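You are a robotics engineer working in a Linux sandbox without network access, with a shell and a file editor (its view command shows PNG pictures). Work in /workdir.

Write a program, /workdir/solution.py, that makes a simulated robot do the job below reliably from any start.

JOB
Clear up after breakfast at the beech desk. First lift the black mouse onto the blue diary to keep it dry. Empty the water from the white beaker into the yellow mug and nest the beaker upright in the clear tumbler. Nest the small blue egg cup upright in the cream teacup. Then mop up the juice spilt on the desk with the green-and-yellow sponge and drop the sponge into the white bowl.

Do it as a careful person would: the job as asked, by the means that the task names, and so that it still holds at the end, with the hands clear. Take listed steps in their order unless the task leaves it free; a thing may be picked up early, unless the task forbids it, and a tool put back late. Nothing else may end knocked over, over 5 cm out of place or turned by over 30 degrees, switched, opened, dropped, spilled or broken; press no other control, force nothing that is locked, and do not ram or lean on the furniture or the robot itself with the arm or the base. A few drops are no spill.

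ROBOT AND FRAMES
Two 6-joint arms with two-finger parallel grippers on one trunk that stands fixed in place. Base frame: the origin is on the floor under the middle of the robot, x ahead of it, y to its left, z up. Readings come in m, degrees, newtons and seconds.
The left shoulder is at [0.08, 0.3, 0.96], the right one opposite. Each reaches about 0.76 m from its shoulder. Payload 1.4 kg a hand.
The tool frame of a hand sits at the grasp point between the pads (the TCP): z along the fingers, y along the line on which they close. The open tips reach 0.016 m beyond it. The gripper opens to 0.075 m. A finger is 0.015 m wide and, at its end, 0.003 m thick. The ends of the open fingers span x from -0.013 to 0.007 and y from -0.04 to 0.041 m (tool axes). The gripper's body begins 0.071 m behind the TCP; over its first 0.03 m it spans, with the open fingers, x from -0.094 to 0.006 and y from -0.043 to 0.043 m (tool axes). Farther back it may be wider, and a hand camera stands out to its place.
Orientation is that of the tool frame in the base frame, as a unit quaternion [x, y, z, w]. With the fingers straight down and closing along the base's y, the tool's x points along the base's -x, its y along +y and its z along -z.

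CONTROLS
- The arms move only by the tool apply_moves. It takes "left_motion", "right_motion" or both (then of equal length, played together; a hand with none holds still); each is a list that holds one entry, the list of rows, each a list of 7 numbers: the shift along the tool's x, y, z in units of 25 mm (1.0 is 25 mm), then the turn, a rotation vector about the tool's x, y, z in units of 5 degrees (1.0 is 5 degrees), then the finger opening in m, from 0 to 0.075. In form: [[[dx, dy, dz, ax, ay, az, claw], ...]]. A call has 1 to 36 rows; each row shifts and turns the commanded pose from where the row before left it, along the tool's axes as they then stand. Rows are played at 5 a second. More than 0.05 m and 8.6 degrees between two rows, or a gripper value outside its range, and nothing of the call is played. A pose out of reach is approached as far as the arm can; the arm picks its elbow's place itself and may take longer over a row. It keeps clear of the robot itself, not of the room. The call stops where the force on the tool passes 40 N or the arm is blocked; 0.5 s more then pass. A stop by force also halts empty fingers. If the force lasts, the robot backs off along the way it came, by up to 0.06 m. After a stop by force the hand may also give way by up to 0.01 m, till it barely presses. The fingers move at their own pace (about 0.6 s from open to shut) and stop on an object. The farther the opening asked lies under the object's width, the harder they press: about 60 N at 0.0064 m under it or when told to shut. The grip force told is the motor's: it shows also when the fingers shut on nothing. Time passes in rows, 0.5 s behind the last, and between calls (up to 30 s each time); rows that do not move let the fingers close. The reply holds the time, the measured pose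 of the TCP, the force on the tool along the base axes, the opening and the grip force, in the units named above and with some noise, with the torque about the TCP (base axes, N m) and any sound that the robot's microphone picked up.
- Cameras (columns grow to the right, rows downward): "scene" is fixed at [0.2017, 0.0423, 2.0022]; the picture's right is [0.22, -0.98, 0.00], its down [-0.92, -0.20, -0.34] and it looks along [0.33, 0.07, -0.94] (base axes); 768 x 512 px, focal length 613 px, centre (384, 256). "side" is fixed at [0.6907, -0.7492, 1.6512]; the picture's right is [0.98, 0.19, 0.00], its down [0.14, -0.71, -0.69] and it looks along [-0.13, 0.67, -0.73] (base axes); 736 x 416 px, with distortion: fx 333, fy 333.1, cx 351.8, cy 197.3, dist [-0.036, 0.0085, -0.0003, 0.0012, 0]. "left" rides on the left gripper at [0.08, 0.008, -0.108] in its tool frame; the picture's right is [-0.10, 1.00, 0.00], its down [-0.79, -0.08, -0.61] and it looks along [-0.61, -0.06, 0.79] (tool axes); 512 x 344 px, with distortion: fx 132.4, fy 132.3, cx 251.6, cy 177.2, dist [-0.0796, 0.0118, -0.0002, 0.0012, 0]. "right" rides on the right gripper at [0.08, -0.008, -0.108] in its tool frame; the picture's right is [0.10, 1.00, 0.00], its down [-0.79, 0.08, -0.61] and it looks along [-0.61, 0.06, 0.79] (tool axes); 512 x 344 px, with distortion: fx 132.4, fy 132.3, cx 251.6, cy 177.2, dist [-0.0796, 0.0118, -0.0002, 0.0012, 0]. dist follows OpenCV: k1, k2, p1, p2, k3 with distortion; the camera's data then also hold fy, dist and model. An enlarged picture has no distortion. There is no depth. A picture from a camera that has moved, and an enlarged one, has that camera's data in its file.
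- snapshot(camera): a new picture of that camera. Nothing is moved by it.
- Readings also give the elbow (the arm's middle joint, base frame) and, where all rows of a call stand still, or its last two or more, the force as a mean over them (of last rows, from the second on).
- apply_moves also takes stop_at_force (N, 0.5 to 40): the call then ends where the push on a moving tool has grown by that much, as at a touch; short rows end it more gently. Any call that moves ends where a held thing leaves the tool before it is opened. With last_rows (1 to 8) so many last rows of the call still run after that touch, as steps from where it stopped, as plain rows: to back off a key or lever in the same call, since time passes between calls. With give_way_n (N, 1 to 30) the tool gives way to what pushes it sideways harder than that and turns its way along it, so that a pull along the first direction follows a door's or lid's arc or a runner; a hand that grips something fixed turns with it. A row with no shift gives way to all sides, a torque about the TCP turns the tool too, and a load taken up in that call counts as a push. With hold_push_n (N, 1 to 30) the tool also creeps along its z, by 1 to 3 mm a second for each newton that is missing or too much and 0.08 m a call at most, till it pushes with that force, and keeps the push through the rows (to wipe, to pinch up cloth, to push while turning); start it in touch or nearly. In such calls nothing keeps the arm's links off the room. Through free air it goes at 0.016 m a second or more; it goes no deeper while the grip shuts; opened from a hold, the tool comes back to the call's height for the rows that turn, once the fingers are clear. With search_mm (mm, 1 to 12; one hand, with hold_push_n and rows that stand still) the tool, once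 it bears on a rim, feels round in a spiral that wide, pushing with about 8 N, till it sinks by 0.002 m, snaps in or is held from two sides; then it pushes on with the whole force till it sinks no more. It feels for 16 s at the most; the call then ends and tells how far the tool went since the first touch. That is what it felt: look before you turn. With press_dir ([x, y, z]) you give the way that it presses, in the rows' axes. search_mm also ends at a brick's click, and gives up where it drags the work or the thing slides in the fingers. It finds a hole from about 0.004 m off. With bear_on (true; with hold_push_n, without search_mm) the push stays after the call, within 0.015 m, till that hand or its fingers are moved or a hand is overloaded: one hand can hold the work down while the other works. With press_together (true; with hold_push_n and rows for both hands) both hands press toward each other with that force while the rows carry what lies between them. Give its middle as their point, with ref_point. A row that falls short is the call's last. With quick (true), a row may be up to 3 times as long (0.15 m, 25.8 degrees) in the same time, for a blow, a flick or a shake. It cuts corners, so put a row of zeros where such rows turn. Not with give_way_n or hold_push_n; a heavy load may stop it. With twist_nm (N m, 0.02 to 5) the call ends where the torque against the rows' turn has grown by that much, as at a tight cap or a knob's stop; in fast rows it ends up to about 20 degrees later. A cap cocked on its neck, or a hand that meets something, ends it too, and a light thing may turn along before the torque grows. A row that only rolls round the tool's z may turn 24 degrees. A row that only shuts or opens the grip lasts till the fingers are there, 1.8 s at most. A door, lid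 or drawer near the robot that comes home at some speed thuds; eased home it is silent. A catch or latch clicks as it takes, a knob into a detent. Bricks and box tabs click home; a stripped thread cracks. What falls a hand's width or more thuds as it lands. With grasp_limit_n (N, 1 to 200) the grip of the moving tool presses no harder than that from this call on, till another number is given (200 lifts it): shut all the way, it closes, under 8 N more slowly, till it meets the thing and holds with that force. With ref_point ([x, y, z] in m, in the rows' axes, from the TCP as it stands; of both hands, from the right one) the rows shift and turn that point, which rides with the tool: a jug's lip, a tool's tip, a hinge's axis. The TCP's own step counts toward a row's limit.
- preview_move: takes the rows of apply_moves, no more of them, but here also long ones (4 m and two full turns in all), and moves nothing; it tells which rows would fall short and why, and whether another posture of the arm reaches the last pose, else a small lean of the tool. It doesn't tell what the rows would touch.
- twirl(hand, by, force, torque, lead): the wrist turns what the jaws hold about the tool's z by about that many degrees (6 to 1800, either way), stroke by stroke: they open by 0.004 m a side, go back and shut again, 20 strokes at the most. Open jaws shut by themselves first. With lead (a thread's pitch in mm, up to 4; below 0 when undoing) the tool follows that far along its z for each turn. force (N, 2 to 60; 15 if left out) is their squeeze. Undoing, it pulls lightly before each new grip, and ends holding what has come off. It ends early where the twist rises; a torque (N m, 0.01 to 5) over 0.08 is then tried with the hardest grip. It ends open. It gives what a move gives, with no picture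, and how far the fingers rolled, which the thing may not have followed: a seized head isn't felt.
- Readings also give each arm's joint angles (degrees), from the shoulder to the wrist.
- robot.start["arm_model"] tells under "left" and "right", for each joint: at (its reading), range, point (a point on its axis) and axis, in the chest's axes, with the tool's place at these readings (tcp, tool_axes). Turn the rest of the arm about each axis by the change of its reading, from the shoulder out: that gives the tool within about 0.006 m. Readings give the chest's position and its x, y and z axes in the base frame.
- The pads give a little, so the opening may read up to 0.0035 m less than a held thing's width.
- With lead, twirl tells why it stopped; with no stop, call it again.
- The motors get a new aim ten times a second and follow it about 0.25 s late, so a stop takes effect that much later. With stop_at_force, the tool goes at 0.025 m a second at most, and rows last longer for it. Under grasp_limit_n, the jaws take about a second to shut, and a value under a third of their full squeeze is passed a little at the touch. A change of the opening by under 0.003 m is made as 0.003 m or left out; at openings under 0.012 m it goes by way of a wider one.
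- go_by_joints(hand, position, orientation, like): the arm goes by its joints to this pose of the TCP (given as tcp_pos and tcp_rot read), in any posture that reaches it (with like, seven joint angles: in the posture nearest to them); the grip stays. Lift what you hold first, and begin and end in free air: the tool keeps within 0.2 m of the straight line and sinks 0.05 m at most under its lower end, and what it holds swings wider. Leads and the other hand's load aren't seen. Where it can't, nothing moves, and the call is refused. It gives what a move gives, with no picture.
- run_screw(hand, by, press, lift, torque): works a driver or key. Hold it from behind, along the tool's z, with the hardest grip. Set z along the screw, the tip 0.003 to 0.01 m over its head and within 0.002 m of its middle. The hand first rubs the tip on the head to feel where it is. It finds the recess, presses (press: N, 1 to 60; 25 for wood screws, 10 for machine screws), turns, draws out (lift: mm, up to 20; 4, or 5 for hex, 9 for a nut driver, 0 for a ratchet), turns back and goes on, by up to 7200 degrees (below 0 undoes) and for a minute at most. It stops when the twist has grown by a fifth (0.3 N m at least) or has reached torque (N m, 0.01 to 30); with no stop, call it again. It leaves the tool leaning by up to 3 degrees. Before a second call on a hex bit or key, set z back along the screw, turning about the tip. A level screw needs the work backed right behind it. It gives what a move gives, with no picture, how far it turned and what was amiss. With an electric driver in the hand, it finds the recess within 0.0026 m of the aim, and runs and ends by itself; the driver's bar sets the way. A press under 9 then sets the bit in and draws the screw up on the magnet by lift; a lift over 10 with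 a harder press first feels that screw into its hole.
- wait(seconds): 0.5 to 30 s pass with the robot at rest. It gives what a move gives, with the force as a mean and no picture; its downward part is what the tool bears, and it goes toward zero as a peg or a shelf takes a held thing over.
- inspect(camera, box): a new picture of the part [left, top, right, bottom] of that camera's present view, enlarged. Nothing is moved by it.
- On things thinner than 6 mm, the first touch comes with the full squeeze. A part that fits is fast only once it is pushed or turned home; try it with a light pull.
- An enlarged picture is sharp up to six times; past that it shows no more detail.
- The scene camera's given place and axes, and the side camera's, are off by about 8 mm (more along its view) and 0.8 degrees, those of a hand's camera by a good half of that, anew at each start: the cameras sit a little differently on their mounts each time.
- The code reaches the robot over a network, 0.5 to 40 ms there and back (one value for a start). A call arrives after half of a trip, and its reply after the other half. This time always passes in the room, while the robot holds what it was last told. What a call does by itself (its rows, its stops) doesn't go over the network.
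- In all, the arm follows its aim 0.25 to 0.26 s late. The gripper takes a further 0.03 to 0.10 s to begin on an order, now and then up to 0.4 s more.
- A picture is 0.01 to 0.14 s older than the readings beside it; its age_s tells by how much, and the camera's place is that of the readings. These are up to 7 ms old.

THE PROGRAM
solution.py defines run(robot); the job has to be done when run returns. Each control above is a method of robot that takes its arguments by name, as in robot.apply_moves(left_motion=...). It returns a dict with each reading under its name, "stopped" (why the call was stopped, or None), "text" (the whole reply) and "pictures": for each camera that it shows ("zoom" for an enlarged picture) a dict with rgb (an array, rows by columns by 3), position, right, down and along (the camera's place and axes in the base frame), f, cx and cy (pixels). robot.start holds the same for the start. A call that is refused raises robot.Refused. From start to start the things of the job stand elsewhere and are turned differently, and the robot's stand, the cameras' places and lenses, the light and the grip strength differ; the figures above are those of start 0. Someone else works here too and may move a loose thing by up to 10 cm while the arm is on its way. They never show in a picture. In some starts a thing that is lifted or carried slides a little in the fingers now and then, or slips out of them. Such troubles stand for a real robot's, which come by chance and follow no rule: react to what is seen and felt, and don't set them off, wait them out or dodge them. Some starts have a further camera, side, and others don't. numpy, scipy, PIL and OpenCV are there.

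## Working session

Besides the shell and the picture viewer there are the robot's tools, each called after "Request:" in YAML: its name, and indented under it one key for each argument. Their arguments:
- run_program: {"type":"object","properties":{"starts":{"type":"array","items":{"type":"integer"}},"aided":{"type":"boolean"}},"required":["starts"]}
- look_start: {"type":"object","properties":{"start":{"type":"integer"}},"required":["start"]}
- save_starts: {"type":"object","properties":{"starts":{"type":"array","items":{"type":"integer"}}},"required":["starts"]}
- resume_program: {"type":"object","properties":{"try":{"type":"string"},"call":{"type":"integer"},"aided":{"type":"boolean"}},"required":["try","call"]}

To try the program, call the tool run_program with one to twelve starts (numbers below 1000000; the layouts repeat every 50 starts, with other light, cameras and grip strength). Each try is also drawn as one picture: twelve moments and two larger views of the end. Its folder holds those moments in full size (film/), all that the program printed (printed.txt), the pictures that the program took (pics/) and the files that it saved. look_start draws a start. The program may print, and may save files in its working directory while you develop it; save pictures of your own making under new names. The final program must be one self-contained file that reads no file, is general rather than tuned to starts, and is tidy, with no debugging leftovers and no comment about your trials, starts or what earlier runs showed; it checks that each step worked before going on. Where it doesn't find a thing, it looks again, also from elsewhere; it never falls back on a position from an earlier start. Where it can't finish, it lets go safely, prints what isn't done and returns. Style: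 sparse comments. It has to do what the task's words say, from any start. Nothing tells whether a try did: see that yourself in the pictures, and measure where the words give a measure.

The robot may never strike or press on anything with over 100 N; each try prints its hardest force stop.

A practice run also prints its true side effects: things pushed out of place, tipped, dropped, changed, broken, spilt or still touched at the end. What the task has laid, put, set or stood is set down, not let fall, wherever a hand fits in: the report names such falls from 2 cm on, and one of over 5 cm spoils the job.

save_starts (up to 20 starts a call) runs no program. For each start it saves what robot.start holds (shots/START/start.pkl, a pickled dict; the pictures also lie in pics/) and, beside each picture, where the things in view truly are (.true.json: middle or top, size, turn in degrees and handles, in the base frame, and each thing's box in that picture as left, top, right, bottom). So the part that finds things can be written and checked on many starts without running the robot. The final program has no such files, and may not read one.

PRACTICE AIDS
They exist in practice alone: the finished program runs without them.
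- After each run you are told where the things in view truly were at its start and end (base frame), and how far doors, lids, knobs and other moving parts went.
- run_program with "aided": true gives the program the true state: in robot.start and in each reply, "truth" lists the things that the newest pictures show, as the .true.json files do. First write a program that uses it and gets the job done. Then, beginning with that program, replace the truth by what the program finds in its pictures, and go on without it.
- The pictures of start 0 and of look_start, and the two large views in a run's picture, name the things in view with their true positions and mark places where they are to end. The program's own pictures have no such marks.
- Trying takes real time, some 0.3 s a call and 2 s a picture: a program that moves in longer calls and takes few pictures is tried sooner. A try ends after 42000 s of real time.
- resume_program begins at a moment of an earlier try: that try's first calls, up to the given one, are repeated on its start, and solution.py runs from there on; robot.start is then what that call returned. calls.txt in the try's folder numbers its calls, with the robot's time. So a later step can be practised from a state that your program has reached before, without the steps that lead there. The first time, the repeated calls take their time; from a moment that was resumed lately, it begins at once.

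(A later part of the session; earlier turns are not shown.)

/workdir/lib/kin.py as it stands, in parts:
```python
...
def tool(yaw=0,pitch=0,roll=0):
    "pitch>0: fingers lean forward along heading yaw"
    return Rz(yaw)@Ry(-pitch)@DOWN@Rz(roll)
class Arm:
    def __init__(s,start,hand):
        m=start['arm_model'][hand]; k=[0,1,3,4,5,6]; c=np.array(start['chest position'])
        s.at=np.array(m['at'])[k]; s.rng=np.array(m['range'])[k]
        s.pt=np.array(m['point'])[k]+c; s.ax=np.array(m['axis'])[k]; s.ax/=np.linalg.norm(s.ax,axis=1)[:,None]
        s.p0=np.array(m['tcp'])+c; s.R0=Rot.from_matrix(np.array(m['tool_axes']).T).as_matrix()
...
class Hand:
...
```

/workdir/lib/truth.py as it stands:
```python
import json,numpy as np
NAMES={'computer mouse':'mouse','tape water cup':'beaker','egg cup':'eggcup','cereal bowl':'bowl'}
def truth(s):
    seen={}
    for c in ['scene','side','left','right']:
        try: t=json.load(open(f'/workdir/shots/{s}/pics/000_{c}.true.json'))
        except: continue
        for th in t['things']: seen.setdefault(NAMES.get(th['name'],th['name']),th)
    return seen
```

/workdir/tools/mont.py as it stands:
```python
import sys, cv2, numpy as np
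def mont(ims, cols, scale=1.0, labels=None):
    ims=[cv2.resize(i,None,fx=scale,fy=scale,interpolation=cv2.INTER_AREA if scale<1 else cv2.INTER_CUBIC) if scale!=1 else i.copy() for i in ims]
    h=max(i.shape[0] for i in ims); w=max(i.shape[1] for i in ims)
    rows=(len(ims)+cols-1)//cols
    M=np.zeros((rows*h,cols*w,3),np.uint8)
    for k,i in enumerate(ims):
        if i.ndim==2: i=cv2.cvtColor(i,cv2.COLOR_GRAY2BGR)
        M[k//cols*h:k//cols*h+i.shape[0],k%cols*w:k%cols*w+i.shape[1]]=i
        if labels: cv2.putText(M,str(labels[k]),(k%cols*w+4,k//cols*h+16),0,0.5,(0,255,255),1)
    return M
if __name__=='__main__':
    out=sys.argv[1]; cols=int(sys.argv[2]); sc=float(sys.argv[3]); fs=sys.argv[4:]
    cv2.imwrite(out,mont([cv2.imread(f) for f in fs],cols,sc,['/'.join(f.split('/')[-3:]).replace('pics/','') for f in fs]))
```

View /workdir/view/a.png

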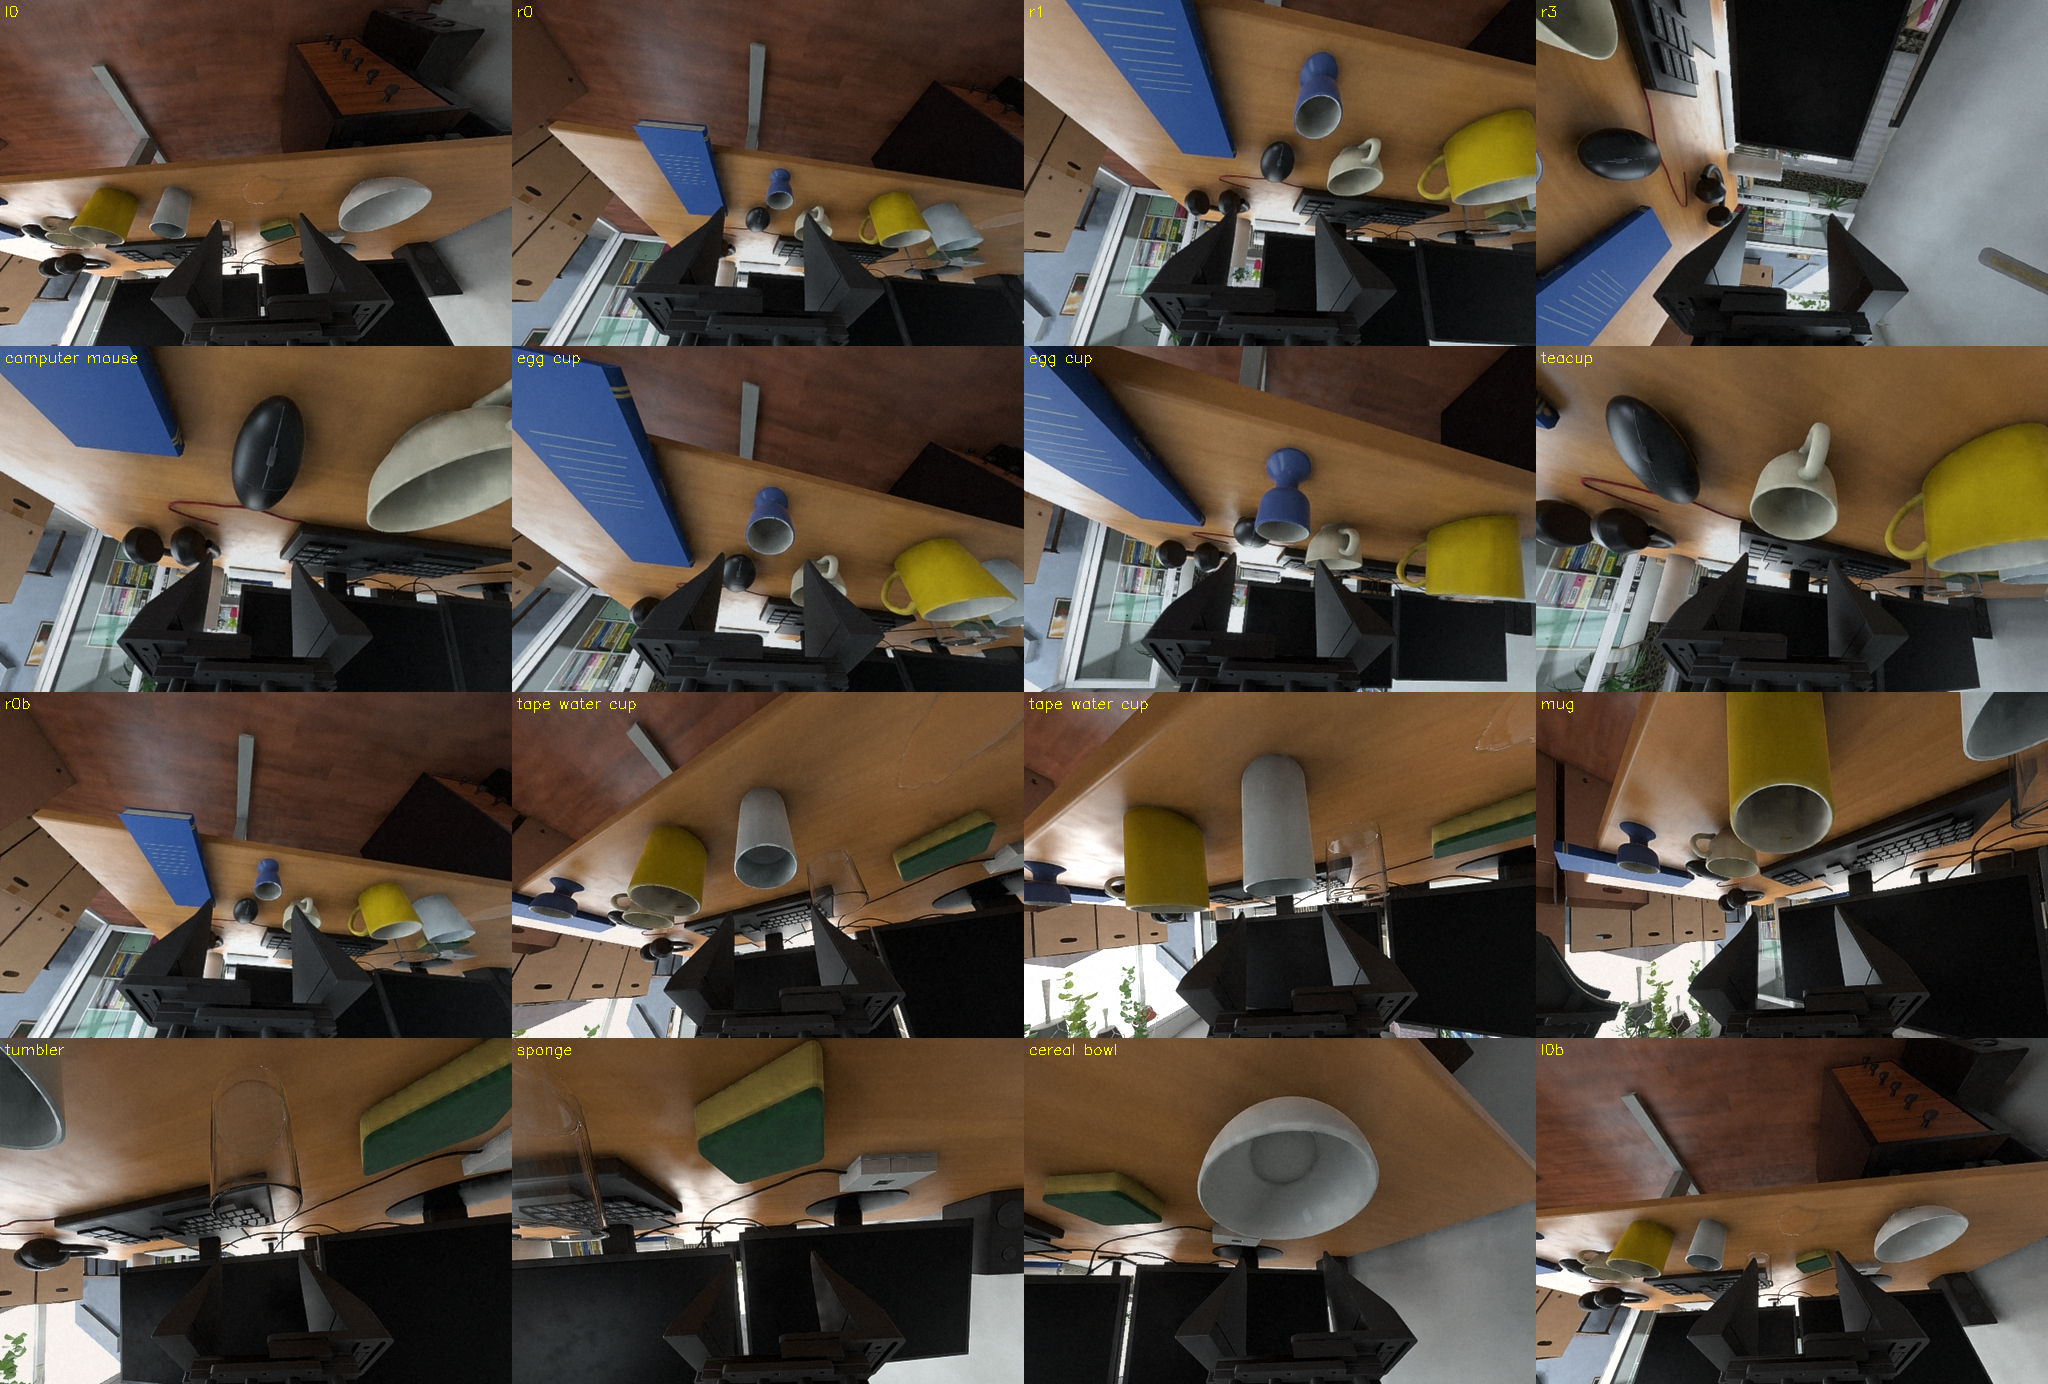

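View /workdir/view/b.png

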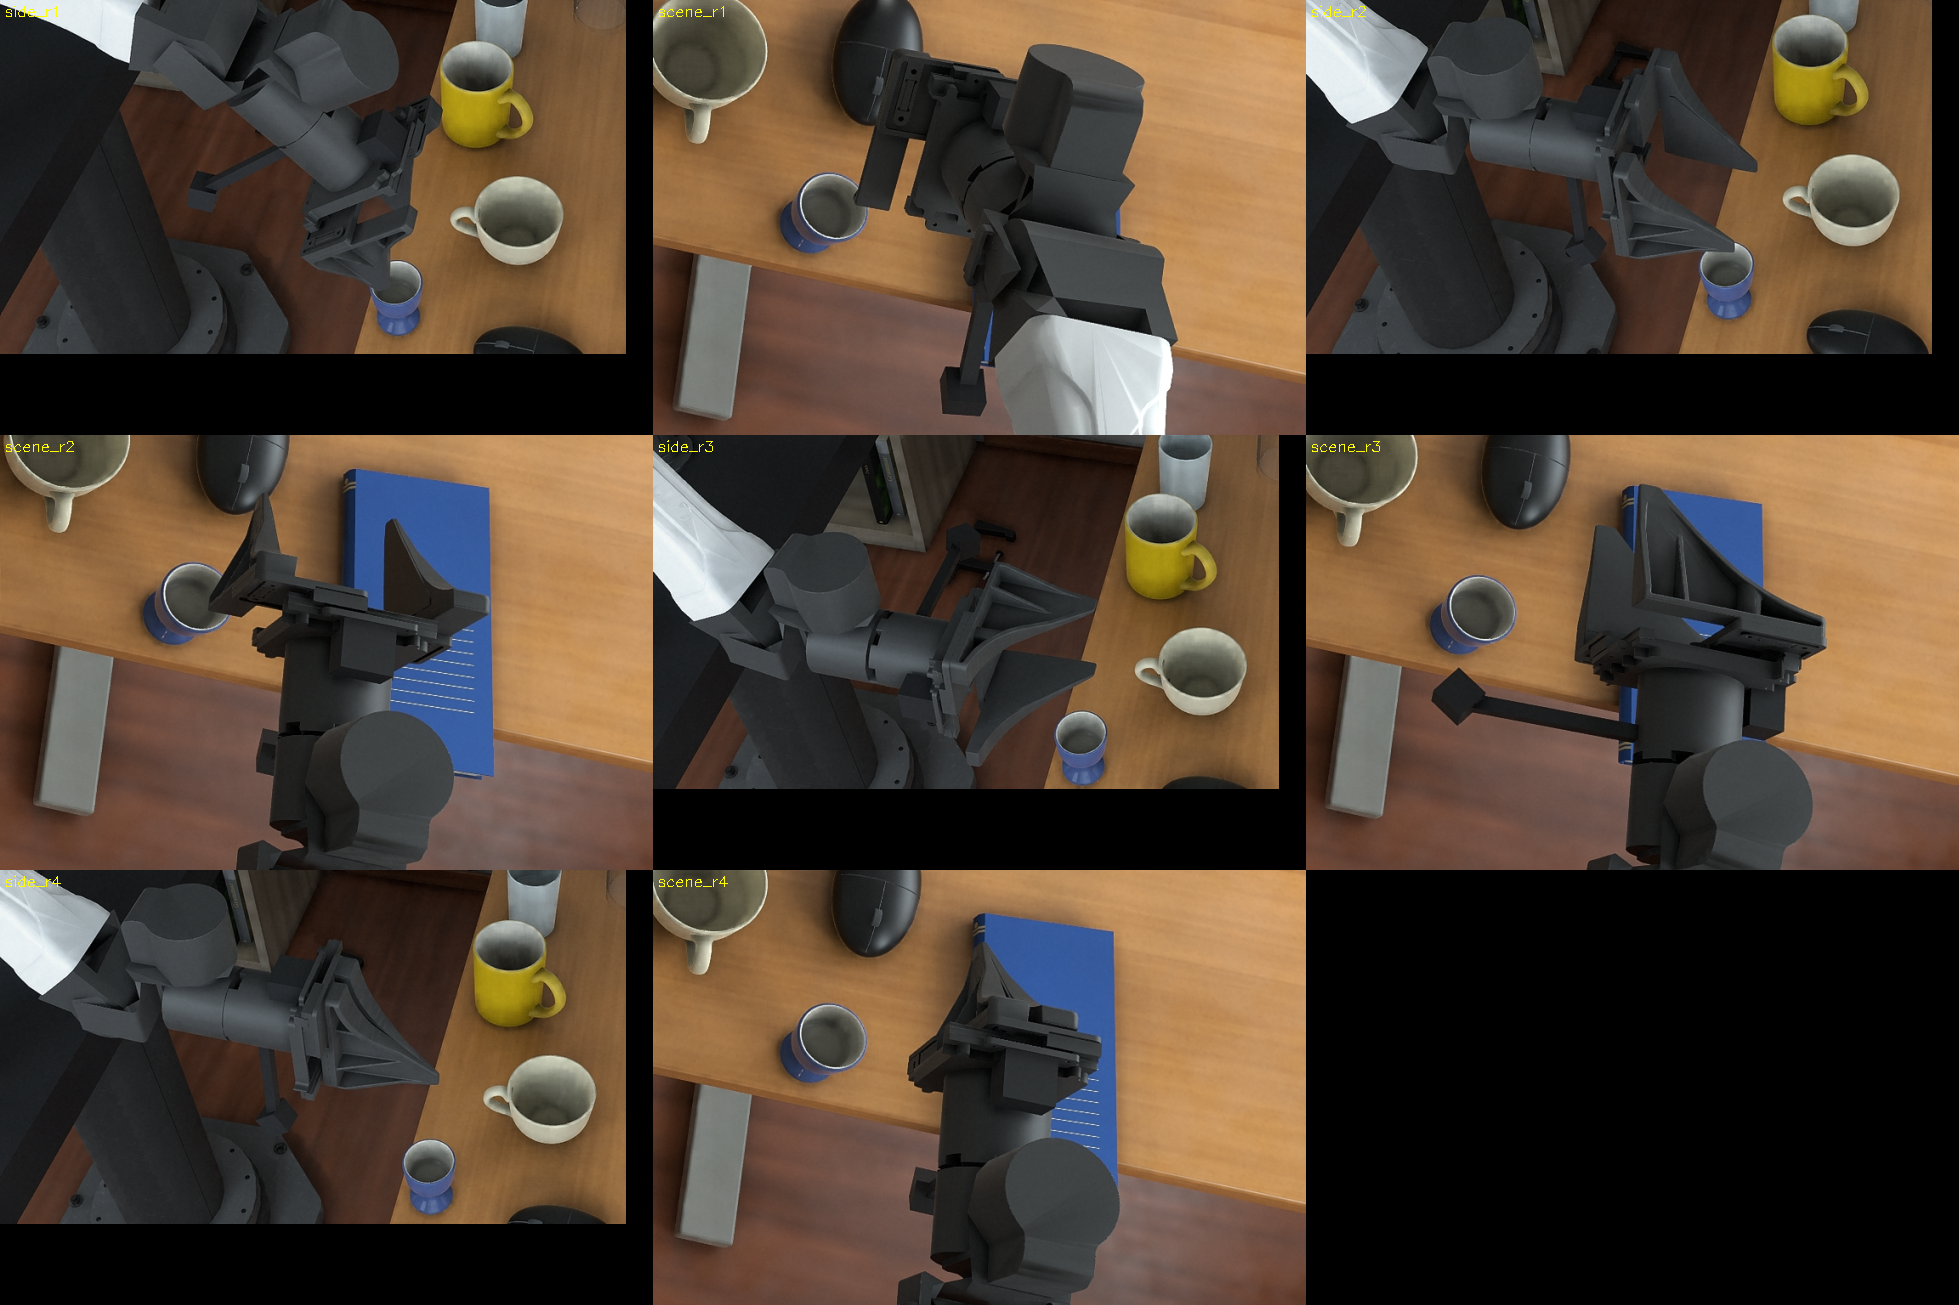

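```bash
cd /workdir; cat > solution.py <<'E'
import sys; sys.path.insert(0,'/workdir/lib')
import numpy as np, time, os, pickle, cv2
from kin import *
def run(robot):
    H=Hand(robot,'left'); log=[]; rng=np.random.default_rng(1)
    def go(p,R,step=0.04,ang=8):
        rows=H.rows([(p,R)],None,step,ang); H.r=robot.apply_moves(left_motion=[rows]); log.append((rows,{k:v for k,v in H.r.items() if k!='truth'}))
    go([0.5,0.3,0.98],tool(0,45))
    for k in range(7):
        p=np.array([rng.uniform(0.5,0.66),rng.uniform(0.1,0.4),rng.uniform(0.96,1.0)]); R=tool(np.degrees(np.arctan2(p[1]-0.3,p[0]-0.06))+rng.uniform(-10,10),rng.uniform(50,65),rng.uniform(-20,20))
        go(p,R)
        for j in range(3): go(p,R)
        for j in range(4): go(H.p+[0,0,-0.005*(-1)**k],H.R)
        H.r=robot.wait(seconds=1); log.append(([],{k:v for k,v in H.r.items() if k!='truth'}))
    pickle.dump((log,{k:v for k,v in robot.start.items() if k!='pictures'}),open('log.pkl','wb'))
E
```

```text
(no output)
```

Request:
run_program:
  starts: [1]
  aided: true

```text
start 1: the program ran to its end; ended at 58 s after 64 calls; force stops 0; side effects: none; picture: runs/006_start1/film.png
truly, at the start (base frame, m): computer mouse middle [0.686, -0.252, 0.81], turned -169.0 degrees; diary middle [0.575, -0.387, 0.8], turned 2.0 degrees; tape water cup middle [0.589, 0.162, 0.835], turned 160.0 degrees; mug middle [0.648, 0.048, 0.837], turned 154.0 degrees; tumbler middle [0.588, 0.265, 0.836], turned -3.0 degrees; egg cup middle [0.597, -0.241, 0.821], turned -22.0 degrees; teacup middle [0.676, -0.103, 0.821], turned -25.0 degrees; sponge middle [0.72, 0.327, 0.806]; cereal bowl middle [0.662, 0.578, 0.824], turned 4.0 degrees; audio lead middle [0.776, -0.301, 0.792];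 keyboard space key middle [0.793, 0.132, 0.818], slid to -0.0 (shut 0.0, open 0.002); keyboard key y middle [0.818, 0.216, 0.817], slid to -0.0 (shut 0.0, open 0.002); keyboard key x middle [0.818, 0.196, 0.817], slid to -0.0 (shut 0.0, open 0.002); keyboard minus key middle [0.801, -0.133, 0.82], slid to -0.0 (shut 0.0, open 0.002); keyboard key c middle [0.818, 0.177, 0.818], slid to -0.0 (shut 0.0, open 0.002); keyboard key v middle [0.818, 0.157, 0.818], slid to -0.0 (shut 0.0, open 0.002)
truly, at the end (base frame, m): computer mouse middle [0.686, -0.252, 0.81], turned -169.0 degrees; diary middle [0.575, -0.387, 0.8], turned 2.0 degrees; tape water cup middle [0.589, 0.162, 0.835], turned 160.0 degrees; mug middle [0.648, 0.048, 0.837], turned 154.0 degrees; tumbler middle [0.588, 0.265, 0.836], turned -3.0 degrees; egg cup middle [0.597, -0.241, 0.821], turned -22.0 degrees; teacup middle [0.676, -0.103, 0.821], turned -25.0 degrees; sponge middle [0.72, 0.327, 0.806]; cereal bowl middle [0.662, 0.578, 0.824], turned 4.0 degrees; keyboard space key middle [0.793, 0.132, 0.818], slid to -0.0 (shut 0.0, open 0.002); keyboard key y middle [0.818, 0.216, 0.817], slid to -0.0 (shut 0.0, open 0.002); keyboard key x middle [0.818, 0.196, 0.817], slid to -0.0 (shut 0.0, open 0.002); keyboard key c middle [0.818, 0.177, 0.818], slid to -0.0 (shut 0.0, open 0.002); keyboard key v middle [0.818, 0.157, 0.818], slid to -0.0 (shut 0.0, open 0.002); keyboard key b middle [0.818, 0.138, 0.818], slid to -0.0 (shut 0.0, open 0.002); keyboard key a middle [0.841, 0.223, 0.817], slid to -0.0 (shut 0.0, open 0.002)
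truly, parts that move: keyboard space key slides from 0 (shut) to 2 (open) mm: -0 at the start, -0 to -0 on the way, -0 at the end; keyboard key y slides from 0 (shut) to 2 (open) mm: -0 at the start, -0 to -0 on the way, -0 at the end; keyboard key x slides from 0 (shut) to 2 (open) mm: -0 at the start, -0 to -0 on the way, -0 at the end; keyboard minus key slides from 0 (shut) to 2 (open) mm: -0 at the start, -0 to -0 on the way, -0 at the end; keyboard key c slides from 0 (shut) to 2 (open) mm: -0 at the start, -0 to -0 on the way, -0 at the end; keyboard key v slides from 0 (shut) to 2 (open) mm: -0 at the start, -0 to -0 on the way, -0 at the end; keyboard key a slides from 0 (shut) to 2 (open) mm: -0 at the start, -0 to -0 on the way, -0 at the end; keyboard key s slides from 0 (shut) to 2 (open) mm: -0 at the start, -0 to -0 on the way, -0 at the end
```

```bash
cd /workdir; cat > /tmp/v.py <<'E'
import sys,pickle; sys.path.insert(0,'lib'); from kin import *
np.set_printoptions(precision=2,suppress=True,linewidth=200)
log,st=pickle.load(open('runs/006_start1/log.pkl','rb'))
A=Arm(st,'left'); p=np.array(st['left_tcp_pos']); R=Rot.from_quat(st['left_tcp_rot']).as_matrix(); qc0=q0=A.at
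for i,(rows,r) in enumerate(log[:46]):
    for row in rows: p=p+R@np.array(row[:3])*0.025; R=R@rv(np.radians(np.array(row[3:6])*5))
    pm=np.array(r['left_tcp_pos']); Rm=Rot.from_quat(r['left_tcp_rot']).as_matrix(); 
    q,_=A.ik(pm,Rm,np.array(r['left_joint angles'])[[0,1,3,4,5,6]]); qc,e=A.ik(p,R,q)
    print(len(rows),'dq',q-q0,'lag',qc-q,'mm',(p-pm)*1000,r['left_contact_force']); q0=q
E
python3 /tmp/v.py
```

```text
6 dq [ -0.2  -19.1   12.49 -37.28   0.33   0.2 ] lag [ 0.01 -0.54  0.31 -0.62  0.05  0.11] mm [0.7 0.  3.3] [7.2, -0.4, 2.8]
3 dq [ -7.15  12.52  -7.65 -15.49   8.7    9.26] lag [-0.11  0.75 -0.59 -0.37  0.28  0.5 ] mm [ 3.49  1.88 -1.18] [1.2, 0.0, 0.1]
1 dq [ 0.04  1.4  -0.94  0.06  0.53  0.3 ] lag [-0.23  0.6  -0.48 -0.25  0.05  0.53] mm [ 2.59  2.23 -1.11] [-5.5, -0.5, -1.7]
1 dq [-0.12 -0.03  0.03 -0.03 -0.08  0.2 ] lag [-0.23  0.47 -0.36 -0.14 -0.09  0.36] mm [ 1.78  1.86 -1.15] [-0.3, -0.7, 0.7]
1 dq [ 0.  0. -0.  0.  0.  0.] lag [-0.24  0.34 -0.25 -0.02 -0.24  0.19] mm [ 0.97  1.5  -1.18] [0.7, -0.8, 0.2]
1 dq [-0.05  0.    0.42 -0.9  -0.18 -0.1 ] lag [-0.19  0.62  0.11 -0.18 -0.05  0.3 ] mm [-0.03  1.37 -5.78] [-3.1, -1.4, -0.3]
1 dq [ 0.04  0.25  0.47 -0.87  0.05  0.03] lag [-0.23  0.67  0.4  -0.37 -0.1   0.27] mm [-0.77  1.54 -7.78] [-0.7, -1.0, 3.0]
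1 dq [-0.04  0.56  0.46 -0.76 -0.04 -0.02] lag [-0.18  0.43  0.68 -0.67 -0.05  0.29] mm [-1.12  1.21 -6.78] [-0.4, 0.0, 1.9]
1 dq [ 0.01  0.29  0.75 -1.19  0.02  0.01] lag [-0.19  0.49  0.64 -0.53 -0.07  0.28] mm [-1.46  1.18 -7.38] [0.3, -0.1, 1.3]
0 dq [-0.01  0.07 -0.19  0.27 -0.02 -0.  ] lag [-0.19  0.41  0.83 -0.8  -0.06  0.29] mm [-1.46  1.18 -7.28] [0.6, 0.3, 2.2]
5 dq [ 12.33   5.02  -8.7   -2.29 -18.99 -16.38] lag [-0.02  0.8  -1.01  0.33 -0.43 -0.13] mm [ 2.94 -1.23 -1.11] [-9.7, 1.5, -1.1]
1 dq [ 0.08  0.44 -2.04  1.11 -0.4  -0.48] lag [ 0.09  0.82 -0.83  0.47 -0.38 -0.13] mm [ 1.76 -2.09 -3.13] [-4.1, 1.6, -1.1]
1 dq [ 0.04  0.02  0.05 -0.08  0.19  0.06] lag [ 0.16  0.8  -0.68  0.69 -0.52 -0.19] mm [ 0.47 -3.02 -4.84] [-3.7, 1.5, 0.0]
1 dq [ 0.06  0.29 -0.44  0.87 -0.45  0.01] lag [ 0.17  0.51 -0.11  0.04 -0.21 -0.28] mm [ 0.17 -2.15 -4.24] [-3.4, 1.0, -0.1]
1 dq [-0.02  0.05 -0.77  0.87 -0.1   0.05] lag [ 0.19  0.23 -0.15  0.21 -0.11 -0.32] mm [-0.2  -1.96 -1.74] [-4.3, 0.4, -2.8]
1 dq [ 0.02 -0.03 -0.66  0.95  0.02 -0.01] lag [ 0.17  0.03 -0.31  0.31 -0.13 -0.31] mm [ 0.02 -1.88  1.06] [-3.9, 0.3, -2.8]
1 dq [ 0.   -0.04 -0.78  0.97  0.01 -0.  ] lag [ 0.17 -0.14 -0.37  0.38 -0.14 -0.31] mm [-0.08 -1.9   2.96] [-3.9, 0.8, -1.6]
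1 dq [ 0.02 -0.02 -0.87  0.99  0.01  0.  ] lag [ 0.15 -0.31 -0.36  0.45 -0.16 -0.31] mm [-0.4  -1.71  4.36] [-1.9, 1.1, -1.6]
0 dq [ 0.01  0.02 -0.05  0.03  0.01  0.01] lag [ 0.14 -0.33 -0.3   0.42 -0.17 -0.31] mm [-0.5  -1.61  4.26] [-2.4, 1.5, -2.2]
4 dq [ -9.74 -13.13  17.23   3.45   9.19   9.23] lag [-0.39 -0.83  0.49  0.22  0.08  0.51] mm [-3.15  2.99  2.79] [7.6, 0.3, 0.5]
1 dq [-0.55 -0.54  1.02  0.12  0.27  1.08] lag [-0.3  -0.84  0.37 -0.05  0.1   0.26] mm [-1.74  2.56  4.49] [8.9, -0.1, 0.5]
1 dq [-0.   -0.03  0.03  0.04 -0.   -0.27] lag [-0.22 -0.82  0.21 -0.37  0.12  0.27] mm [0.   2.   6.33] [6.3, -0.3, 0.3]
1 dq [ 0.08 -0.18  0.06 -0.14  0.12  0.17] lag [-0.21 -0.63 -0.01 -0.55  0.02  0.11] mm [1.53 1.95 6.79] [2.9, 0.1, 0.1]
1 dq [-0.02  0.1  -0.   -0.65 -0.01  0.02] lag [-0.19 -0.43  0.8  -1.    0.04  0.1 ] mm [-0.46  1.65  0.69] [3.6, 0.0, 0.5]
1 dq [ 0.03  0.02  0.74 -1.11  0.02  0.03] lag [-0.22 -0.16  0.87 -0.98  0.01  0.07] mm [-0.81  1.85 -2.11] [1.6, -0.4, 2.1]
1 dq [-0.07 -0.03  0.61 -0.94 -0.06 -0.03] lag [-0.15  0.17  1.07 -1.14  0.07  0.1 ] mm [-1.09  1.35 -5.71] [0.6, 0.2, 1.7]
1 dq [-0.02  0.16  0.91 -1.07 -0.02 -0.01] lag [-0.13  0.33  0.94 -1.18  0.09  0.11] mm [-0.49  1.24 -6.01] [-0.1, -0.5, 1.7]
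0 dq [-0.   -0.01  0.04 -0.03 -0.   -0.  ] lag [-0.13  0.34  0.9  -1.15  0.09  0.11] mm [-0.39  1.24 -5.91] [-0.1, -0.4, 1.9]
6 dq [ 19.98  -4.04   4.99  -4.04  -1.18 -23.52] lag [ 0.14 -0.75 -0.38  0.15 -0.47 -0.54] mm [ 0.54 -2.44  8.55] [1.1, 0.1, -1.3]
1 dq [ 0.22 -1.24 -0.91  1.18 -0.79 -0.85] lag [ 0.19 -0.62 -0.73  0.29 -0.26 -0.35] mm [ 1.18 -2.52  9.67] [-2.6, 1.2, -3.4]
1 dq [ 0.06  0.03 -0.51  0.2   0.17  0.05] lag [ 0.18 -0.56 -0.54  0.23 -0.2  -0.23] mm [ 0.71 -2.24  7.9 ] [-1.5, -0.1, -2.5]
1 dq [ 0.   -0.01 -0.02  0.02  0.    0.  ] lag [ 0.17 -0.47 -0.35  0.14 -0.15 -0.1 ] mm [ 0.29 -1.94  6.01] [0.2, 0.2, -1.5]
1 dq [-0.07  0.03 -0.65  0.99 -0.18 -0.07] lag [ 0.24 -0.76 -0.57  0.27  0.04 -0.04] mm [ 0.44 -2.13  9.61] [-0.4, 0.2, -2.6]
1 dq [ 0.02 -0.33 -0.95  1.27  0.02  0.01] lag [ 0.22 -0.7  -0.48  0.12  0.02 -0.05] mm [ 0.55 -2.01  8.91] [-1.1, 0.4, -3.8]
1 dq [-0.03 -0.15 -0.87  1.02 -0.02 -0.01] lag [ 0.25 -0.76 -0.52  0.22  0.04 -0.03] mm [ 0.16 -2.09  9.41] [0.9, 0.2, -3.7]
1 dq [ 0.03 -0.18 -0.85  0.86  0.05  0.09] lag [ 0.22 -0.79 -0.58  0.48 -0.01 -0.12] mm [-0.43 -1.77  9.3 ] [0.4, 0.4, -4.0]
0 dq [ 0.   -0.01 -0.04  0.04  0.    0.  ] lag [ 0.22 -0.8  -0.52  0.44 -0.01 -0.12] mm [-0.43 -1.77  9.1 ] [0.6, -0.5, -2.6]
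5 dq [-15.85  26.32 -36.31  13.44  -0.33   0.02] lag [-0.17  0.53 -0.17  0.17  0.33  0.19] mm [ 0.25  2.58 -4.53] [-12.8, -0.2, -3.3]
1 dq [-0.27  1.45 -0.2  -0.08  0.53  0.05] lag [-0.25  0.22  0.69 -0.15  0.31  0.28] mm [-1.88  3.33 -6.87] [2.4, -0.1, 1.5]
1 dq [ 0.   -0.07  0.48  0.09  0.36  0.26] lag [-0.34  0.01  1.03 -0.54 -0.06  0.1 ] mm [-1.85  3.24 -6.09] [3.2, 0.1, 2.0]
1 dq [-0.14  0.06  0.38 -0.14 -0.31 -0.1 ] lag [-0.29 -0.25  0.98 -0.78 -0.12  0.02] mm [-0.98  2.58 -2.34] [-1.6, -0.5, 0.5]
1 dq [-0.02 -0.04  1.21 -1.07  0.   -0.02] lag [-0.27 -0.11  0.75 -0.8  -0.13  0.04] mm [-0.17  2.37 -2.04] [2.3, -1.4, 1.7]
1 dq [-0.03  0.12  0.61 -0.82 -0.04 -0.01] lag [-0.24 -0.11  1.09 -1.04 -0.08  0.05] mm [-0.66  2.16 -3.84] [5.6, -0.9, 3.1]
1 dq [-0.04 -0.01  0.84 -0.98 -0.07 -0.03] lag [-0.19  0.03  1.17 -1.12 -0.02  0.08] mm [-0.75  1.85 -5.64] [6.8, -1.4, 2.4]
1 dq [ 0.04 -0.02  1.04 -1.3   0.14  0.09] lag [-0.23  0.21  1.02 -0.86 -0.15 -0.  ] mm [-1.06  1.95 -7.04] [2.3, -0.5, 2.3]
0 dq [ 0.    0.09 -0.2   0.27 -0.02 -0.1 ] lag [-0.23  0.12  1.22 -1.13 -0.14  0.09] mm [-0.96  1.95 -6.84] [0.2, -1.2, 2.3]
```

```bash
cd /workdir
mkdir -p src; cat > src/a_base.py <<'E'
"""Clears the breakfast desk: mouse onto diary, water into mug, cups nested, juice mopped up."""
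import cv2
import numpy as np
from scipy.spatial.transform import Rotation

DESK = 0.79
UP = np.array([0.0, 0.0, 1.0])


class Trouble(Exception):
    """A step did not work out and cannot go on as planned."""


def unit(v):
    v = np.asarray(v, float)
    return v / (np.linalg.norm(v, axis=-1, keepdims=True) + 1e-12)


def norm(v):
    return np.linalg.norm(v, axis=-1)


def turn(vector):
    return Rotation.from_rotvec(vector).as_matrix()


def turn_of(matrix):
    return Rotation.from_matrix(matrix).as_rotvec()


def about(axis, degrees):
    return turn(np.multiply.outer(np.radians(degrees), np.eye(3)[axis]))


def level(degrees):
    a = np.radians(degrees)
    return np.stack([np.cos(a), np.sin(a), 0 * a], -1)


def bearing(v):
    return float(np.degrees(np.arctan2(v[1], v[0])))


def wrap(degrees, period=360):
    return (degrees + period / 2) % period - period / 2


def ramp(x, low, high):
    return np.clip((x - low) / (high - low), 0, 1)
E
cat > src/b_shapes.py <<'E'


# ---------------------------------------------------------------- the things

def lathe(profile, n=72):
    ring = level(np.arange(n) * 360 / n)
    return np.concatenate([ring * r + UP * z for r, z in profile])


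def slab(length, width, low, high, corner=0.0):
    arcs = [level(np.linspace(a, a + 90, 5)) * corner
            + np.sign(level(a + 45.0)) * [length / 2 - corner, width / 2 - corner, 0]
            for a in (0, 90, 180, 270)]
    return np.concatenate([np.concatenate(arcs) + UP * z for z in (low, high)])


def pebble(length, width, middle, half_height):
    a = np.radians(np.linspace(-60, 88, 17))
    return lathe(zip(np.cos(a), middle + half_height * np.sin(a))) * [length / 2, width / 2, 1]


PROFILES = {
    "beaker": [[(0.0265, 0.0), (0.028, 0.003), (0.0315, 0.089), (0.031, 0.09)]],
    "mug": [[(0.036, 0.0), (0.039, 0.006), (0.039, 0.094), (0.038, 0.095)]],
    "tumbler": [[(0.034, 0.0), (0.0395, 0.092)]],
    "egg cup": [[(0.012, 0.024), (0.019, 0.03), (0.023, 0.04), (0.025, 0.061), (0.024, 0.062)],
                [(0.021, 0.0), (0.021, 0.003), (0.009, 0.012)]],
    "teacup": [[(0.022, 0.0), (0.033, 0.012), (0.039, 0.028), (0.042, 0.045), (0.043, 0.061), (0.042, 0.062)]],
    "bowl": [[(0.035, 0.0), (0.054, 0.016), (0.066, 0.035), (0.072, 0.052), (0.0745, 0.067), (0.074, 0.068)]],
}
PIECES = {name: [lathe(p) for p in parts] for name, parts in PROFILES.items()}
PIECES["mouse"] = [pebble(0.112, 0.066, 0.02, 0.02)]
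PIECES["diary"] = [slab(0.21, 0.1, 0.0, 0.02, 0.001)]
PIECES["sponge"] = [slab(0.09, 0.06, 0.0, 0.03, 0.006)]
COLOUR = {"beaker": "white", "mug": "yellow", "tumbler": None, "egg cup": "blue", "teacup": "white",
          "bowl": "white", "mouse": "black", "diary": "blue", "sponge": "foam"}


class Thing:
    """A thing's pose: the middle of its foot, and its axes."""

    def __init__(self, name, p, R=None):
        self.name = name
        self.p = np.array(p, float)
        self.R = np.eye(3) if R is None else np.array(R)
        self.height = max(piece[:, 2].max() for piece in PIECES[name])
        self.radius = max(norm(piece[:, :2]).max() for piece in PIECES[name])
        self.handle = None

    @property
    def yaw(self):
        return bearing(self.R[:, 0])

    @property
    def top(self):
        return self.p + self.R[:, 2] * self.height

    def pieces(self):
        return [piece @ self.R.T + self.p for piece in PIECES[self.name]]

    def moved(self, p=None, R=None):
        twin = Thing(self.name, self.p if p is None else p, self.R if R is None else R)
        twin.handle = self.handle
        return twin
E
cat > src/c_view.py <<'E'


# ---------------------------------------------------------------- pictures

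class View:
    """An undistorted picture with its camera, and how much each pixel looks like each colour."""

    def __init__(self, picture):
        self.rgb = cv2.GaussianBlur(picture["rgb"].astype(np.float32), (0, 0), 0.7)
        self.size = np.array(self.rgb.shape[1::-1])
        self.f = float(picture["f"])
        self.centre = np.array([picture["cx"], picture["cy"]], float) - 0.5
        self.p = np.array(picture["position"], float)
        self.R = Rotation.from_matrix(np.array([picture[k] for k in ("right", "down", "along")]).T).as_matrix()
        self.hidden = np.zeros(self.rgb.shape[:2], np.float32)
        self.like = colours(self.rgb)

    def project(self, points):
        c = (points - self.p) @ self.R
        return c[..., :2] / np.maximum(c[..., 2:], 1e-3) * self.f + self.centre

    def depth(self, points):
        return (points - self.p) @ self.R[:, 2]

    def rays(self, uv):
        xy = (np.asarray(uv, float) - self.centre) / self.f
        return np.concatenate([xy, np.ones_like(xy[..., :1])], -1) @ self.R.T

    def on_plane(self, uv, z):
        rays = self.rays(uv)
        return self.p + rays * (z - self.p[2]) / rays[..., 2:]

    def within(self, uv, margin=0):
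        return np.all((uv >= margin) & (uv <= self.size - 1 - margin), -1)

    def shift(self, by, rotation, pivot):
        self.p = pivot + rotation @ (self.p - pivot) + by
        self.R = rotation @ self.R


def sample(image, uv, outside=None):
    flat = np.ascontiguousarray(uv.reshape(-1, uv.shape[-2], 2) if uv.ndim > 2 else uv[None], np.float32)
    border = cv2.BORDER_REPLICATE if outside is None else cv2.BORDER_CONSTANT
    got = cv2.remap(image, flat, None, cv2.INTER_LINEAR, borderMode=border, borderValue=outside or 0)
    return got.reshape(uv.shape[:-1] + image.shape[2:])


def colours(rgb):
    hue, sat, val = cv2.split(cv2.cvtColor(rgb / 255, cv2.COLOR_RGB2HSV))

    def band(low, high, soft):
        return ramp(hue, low - soft, low) * ramp(hue, high + soft, high)

    like = {
        "wood": band(22, 37, 5) * ramp(sat, 0.3, 0.42) * ramp(val, 0.1, 0.18),
        "yellow": band(45, 65, 5) * ramp(sat, 0.35, 0.55) * ramp(val, 0.08, 0.15),
        "blue": band(210, 245, 12) * ramp(sat, 0.25, 0.42) * ramp(val, 0.08, 0.16),
        "green": band(95, 170, 20) * ramp(sat, 0.22, 0.4) * ramp(val, 0.04, 0.09),
        "white": ramp(sat, 0.42, 0.28) * ramp(val, 0.14, 0.24),
    }
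    like["foam"] = np.maximum(like["green"], like["yellow"])
    like["black"] = ramp(val, 0.36, 0.22) * np.maximum(ramp(sat, 0.5, 0.35), ramp(val, 0.16, 0.1))
    return {k: v.astype(np.float32) for k, v in like.items()}


def hull_of(view, points):
    uv = view.project(points)
    order = cv2.convexHull(uv.astype(np.float32), returnPoints=False)[:, 0]
    return points[order], uv[order]


def paint(mask, uv, value=1):
    cv2.fillConvexPoly(mask, np.round(np.clip(uv, -8000, 8000) * 4).astype(np.int32), value, shift=2)


def outline(view, thing, count=70):
    """Points on a thing's silhouette, with their outward normals in the picture."""
    pieces = thing.pieces()
    if min(view.depth(piece).min() for piece in pieces) < 0.015:
        return np.zeros((0, 3)), np.zeros((0, 2))
    hulls = [hull_of(view, piece) for piece in pieces]
    total = sum(norm(np.roll(uv, -1, 0) - uv).sum() for _, uv in hulls)
    points, normals = [], []
    for k, (X, uv) in enumerate(hulls):
        side = np.roll(uv, -1, 0) - uv
        along = np.r_[0, np.cumsum(norm(side))]
        at = np.arange(0.5, along[-1], max(total / count, 2.0))
        i = np.searchsorted(along, at) - 1
        t = ((at - along[i]) / (along[i + 1] - along[i]))[:, None]
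        P = X[i] * (1 - t) + np.roll(X, -1, 0)[i] * t
        n = unit(side[i][:, ::-1] * [1, -1])
        keep = np.ones(len(P), bool)
        for j, (_, other) in enumerate(hulls):
            if j != k:
                shape = other.astype(np.float32)
                keep &= [cv2.pointPolygonTest(shape, tuple(map(float, u)), True) < -3 for u in view.project(P)]
        if k == 0 and len(hulls) > 1:
            keep &= (P - thing.p) @ thing.R[:, 2] > PIECES[thing.name][0][:, 2].min() + 0.002
        points.append(P[keep])
        normals.append(n[keep])
    return np.concatenate(points), np.concatenate(normals)


def edge_offsets(view, uv, normals, colour, reach):
    """How far along each normal the thing's edge lies, and how plain it is."""
    step = max(1.0, reach / 16)
    s = np.arange(-np.ceil(reach / step) - 4, np.ceil(reach / step) + 5) * step
    line = uv[:, None] + normals[:, None] * s[None, :, None]
    sideways = normals[:, None, ::-1] * [1, -1]
    rgb = sum(sample(view.rgb, line + sideways * k) for k in (-1.5, 0, 1.5)) / 3
    change = norm(rgb[:, 2:] - rgb[:, :-2]) / (0.25 * norm(rgb[:, 2:] + rgb[:, :-2]) + 40)
    like = sample(view.like[colour], line)
    inner = (like[:, :-8] + like[:, 1:-7] + like[:, 2:-6]) / 3
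    outer = (like[:, 8:] + like[:, 7:-1] + like[:, 6:-2]) / 3
    middle = change[:, 3:-3]
    peak = (middle >= change[:, 2:-4]) & (middle >= change[:, 4:-2])
    plain = np.minimum(middle / 0.2, 1) * (0.25 + 0.75 * inner) * (1 - 0.6 * outer) * peak
    best = np.argmax(plain * np.exp(-0.7 * (s[4:-4] / reach) ** 2) * (1 + 0.2 * middle), 1)
    i = np.arange(len(uv))
    a, b, c = change[i, best + 2], change[i, best + 3], change[i, best + 4]
    fine = np.clip(0.5 * (a - c) / np.minimum(a - 2 * b + c, -1e-6), -0.5, 0.5)
    return s[best + 4] + fine * step, plain[i, best]


def slopes(view, points, normals):
    """Change of the picture place along the normal for a shift of each point."""
    c = (points - view.p) @ view.R
    g = np.c_[normals, -np.sum(normals * c[:, :2], 1) / c[:, 2]] * view.f / c[:, 2:]
    return g @ view.R.T
E
cat > lib/dev.py <<'E'
import glob,sys,pickle,types
sys.path.insert(0,'/workdir/tools')
def source(): return ''.join(open(f).read() for f in sorted(glob.glob('/workdir/src/*.py')))
open('/tmp/built_%d.py'%__import__('os').getpid(),'w').write(source())
exec(compile(source(),'/tmp/built_%d.py'%__import__('os').getpid(),'exec'))
from mont import mont
np.set_printoptions(precision=3,suppress=True,linewidth=200)
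TN={'computer mouse':'mouse','tape water cup':'beaker','cereal bowl':'bowl'}
def true_things(lst):
    out={}
    for t in lst:
        n=TN.get(t['name'],t['name'])
        if n not in PIECES: continue
        c=np.array(t['centre']); yaw=t.get('yaw',0)
        if n=='mouse': yaw+=90
        if n=='diary': yaw=yaw-2
        if n=='sponge':
            k=np.array(t['corners']); e=max([k[1]-k[0],k[2]-k[1]],key=lambda v:np.hypot(*v[:2])); yaw=bearing(e); c=k.mean(0)
        out[n]=Thing(n,[c[0],c[1],t['foot_top_z'][0] if 'foot_top_z' in t else DESK],about(2,yaw))
        if 'handles' in t: out[n].handle=bearing(np.array(t['handles'][0])-c)
    return out
def start_truth(s):
    import json
    out={}
    for c in ['right','left','side','scene']:
        try: out.update(true_things(json.load(open(f'/workdir/shots/{s}/pics/000_{c}.true.json'))['things']))
        except FileNotFoundError: pass
    return out
def draw(view,things,scale=1,img=None,col=(255,0,255)):
    if img is None: img=cv2.resize(np.clip(view.rgb*1.2,0,255).astype(np.uint8)[...,::-1],None,fx=scale,fy=scale,interpolation=cv2.INTER_CUBIC)
    for t in things:
        P,n=outline(view,t,60)
        for u in view.project(P):
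            if view.within(u): cv2.circle(img,tuple(np.round(((u+.5)*scale-.5)*4).astype(int)),3,col,-1,shift=2)
    return img
E
cat > /tmp/v.py <<'E'
import sys; sys.path.insert(0,'lib'); from dev import *
log=pickle.load(open('runs/005_start0/log.pkl','rb')); T=start_truth(0)
a=[e for e in log if 'cam' not in e]
ims=[draw(View(a[i]['pic']),T.values()) for i in (2,4,6,7,9,10,12,13,14)]
cv2.imwrite('view/a.png',mont(ims,3))
E
python3 /tmp/v.py
```

```text
(no output)
```

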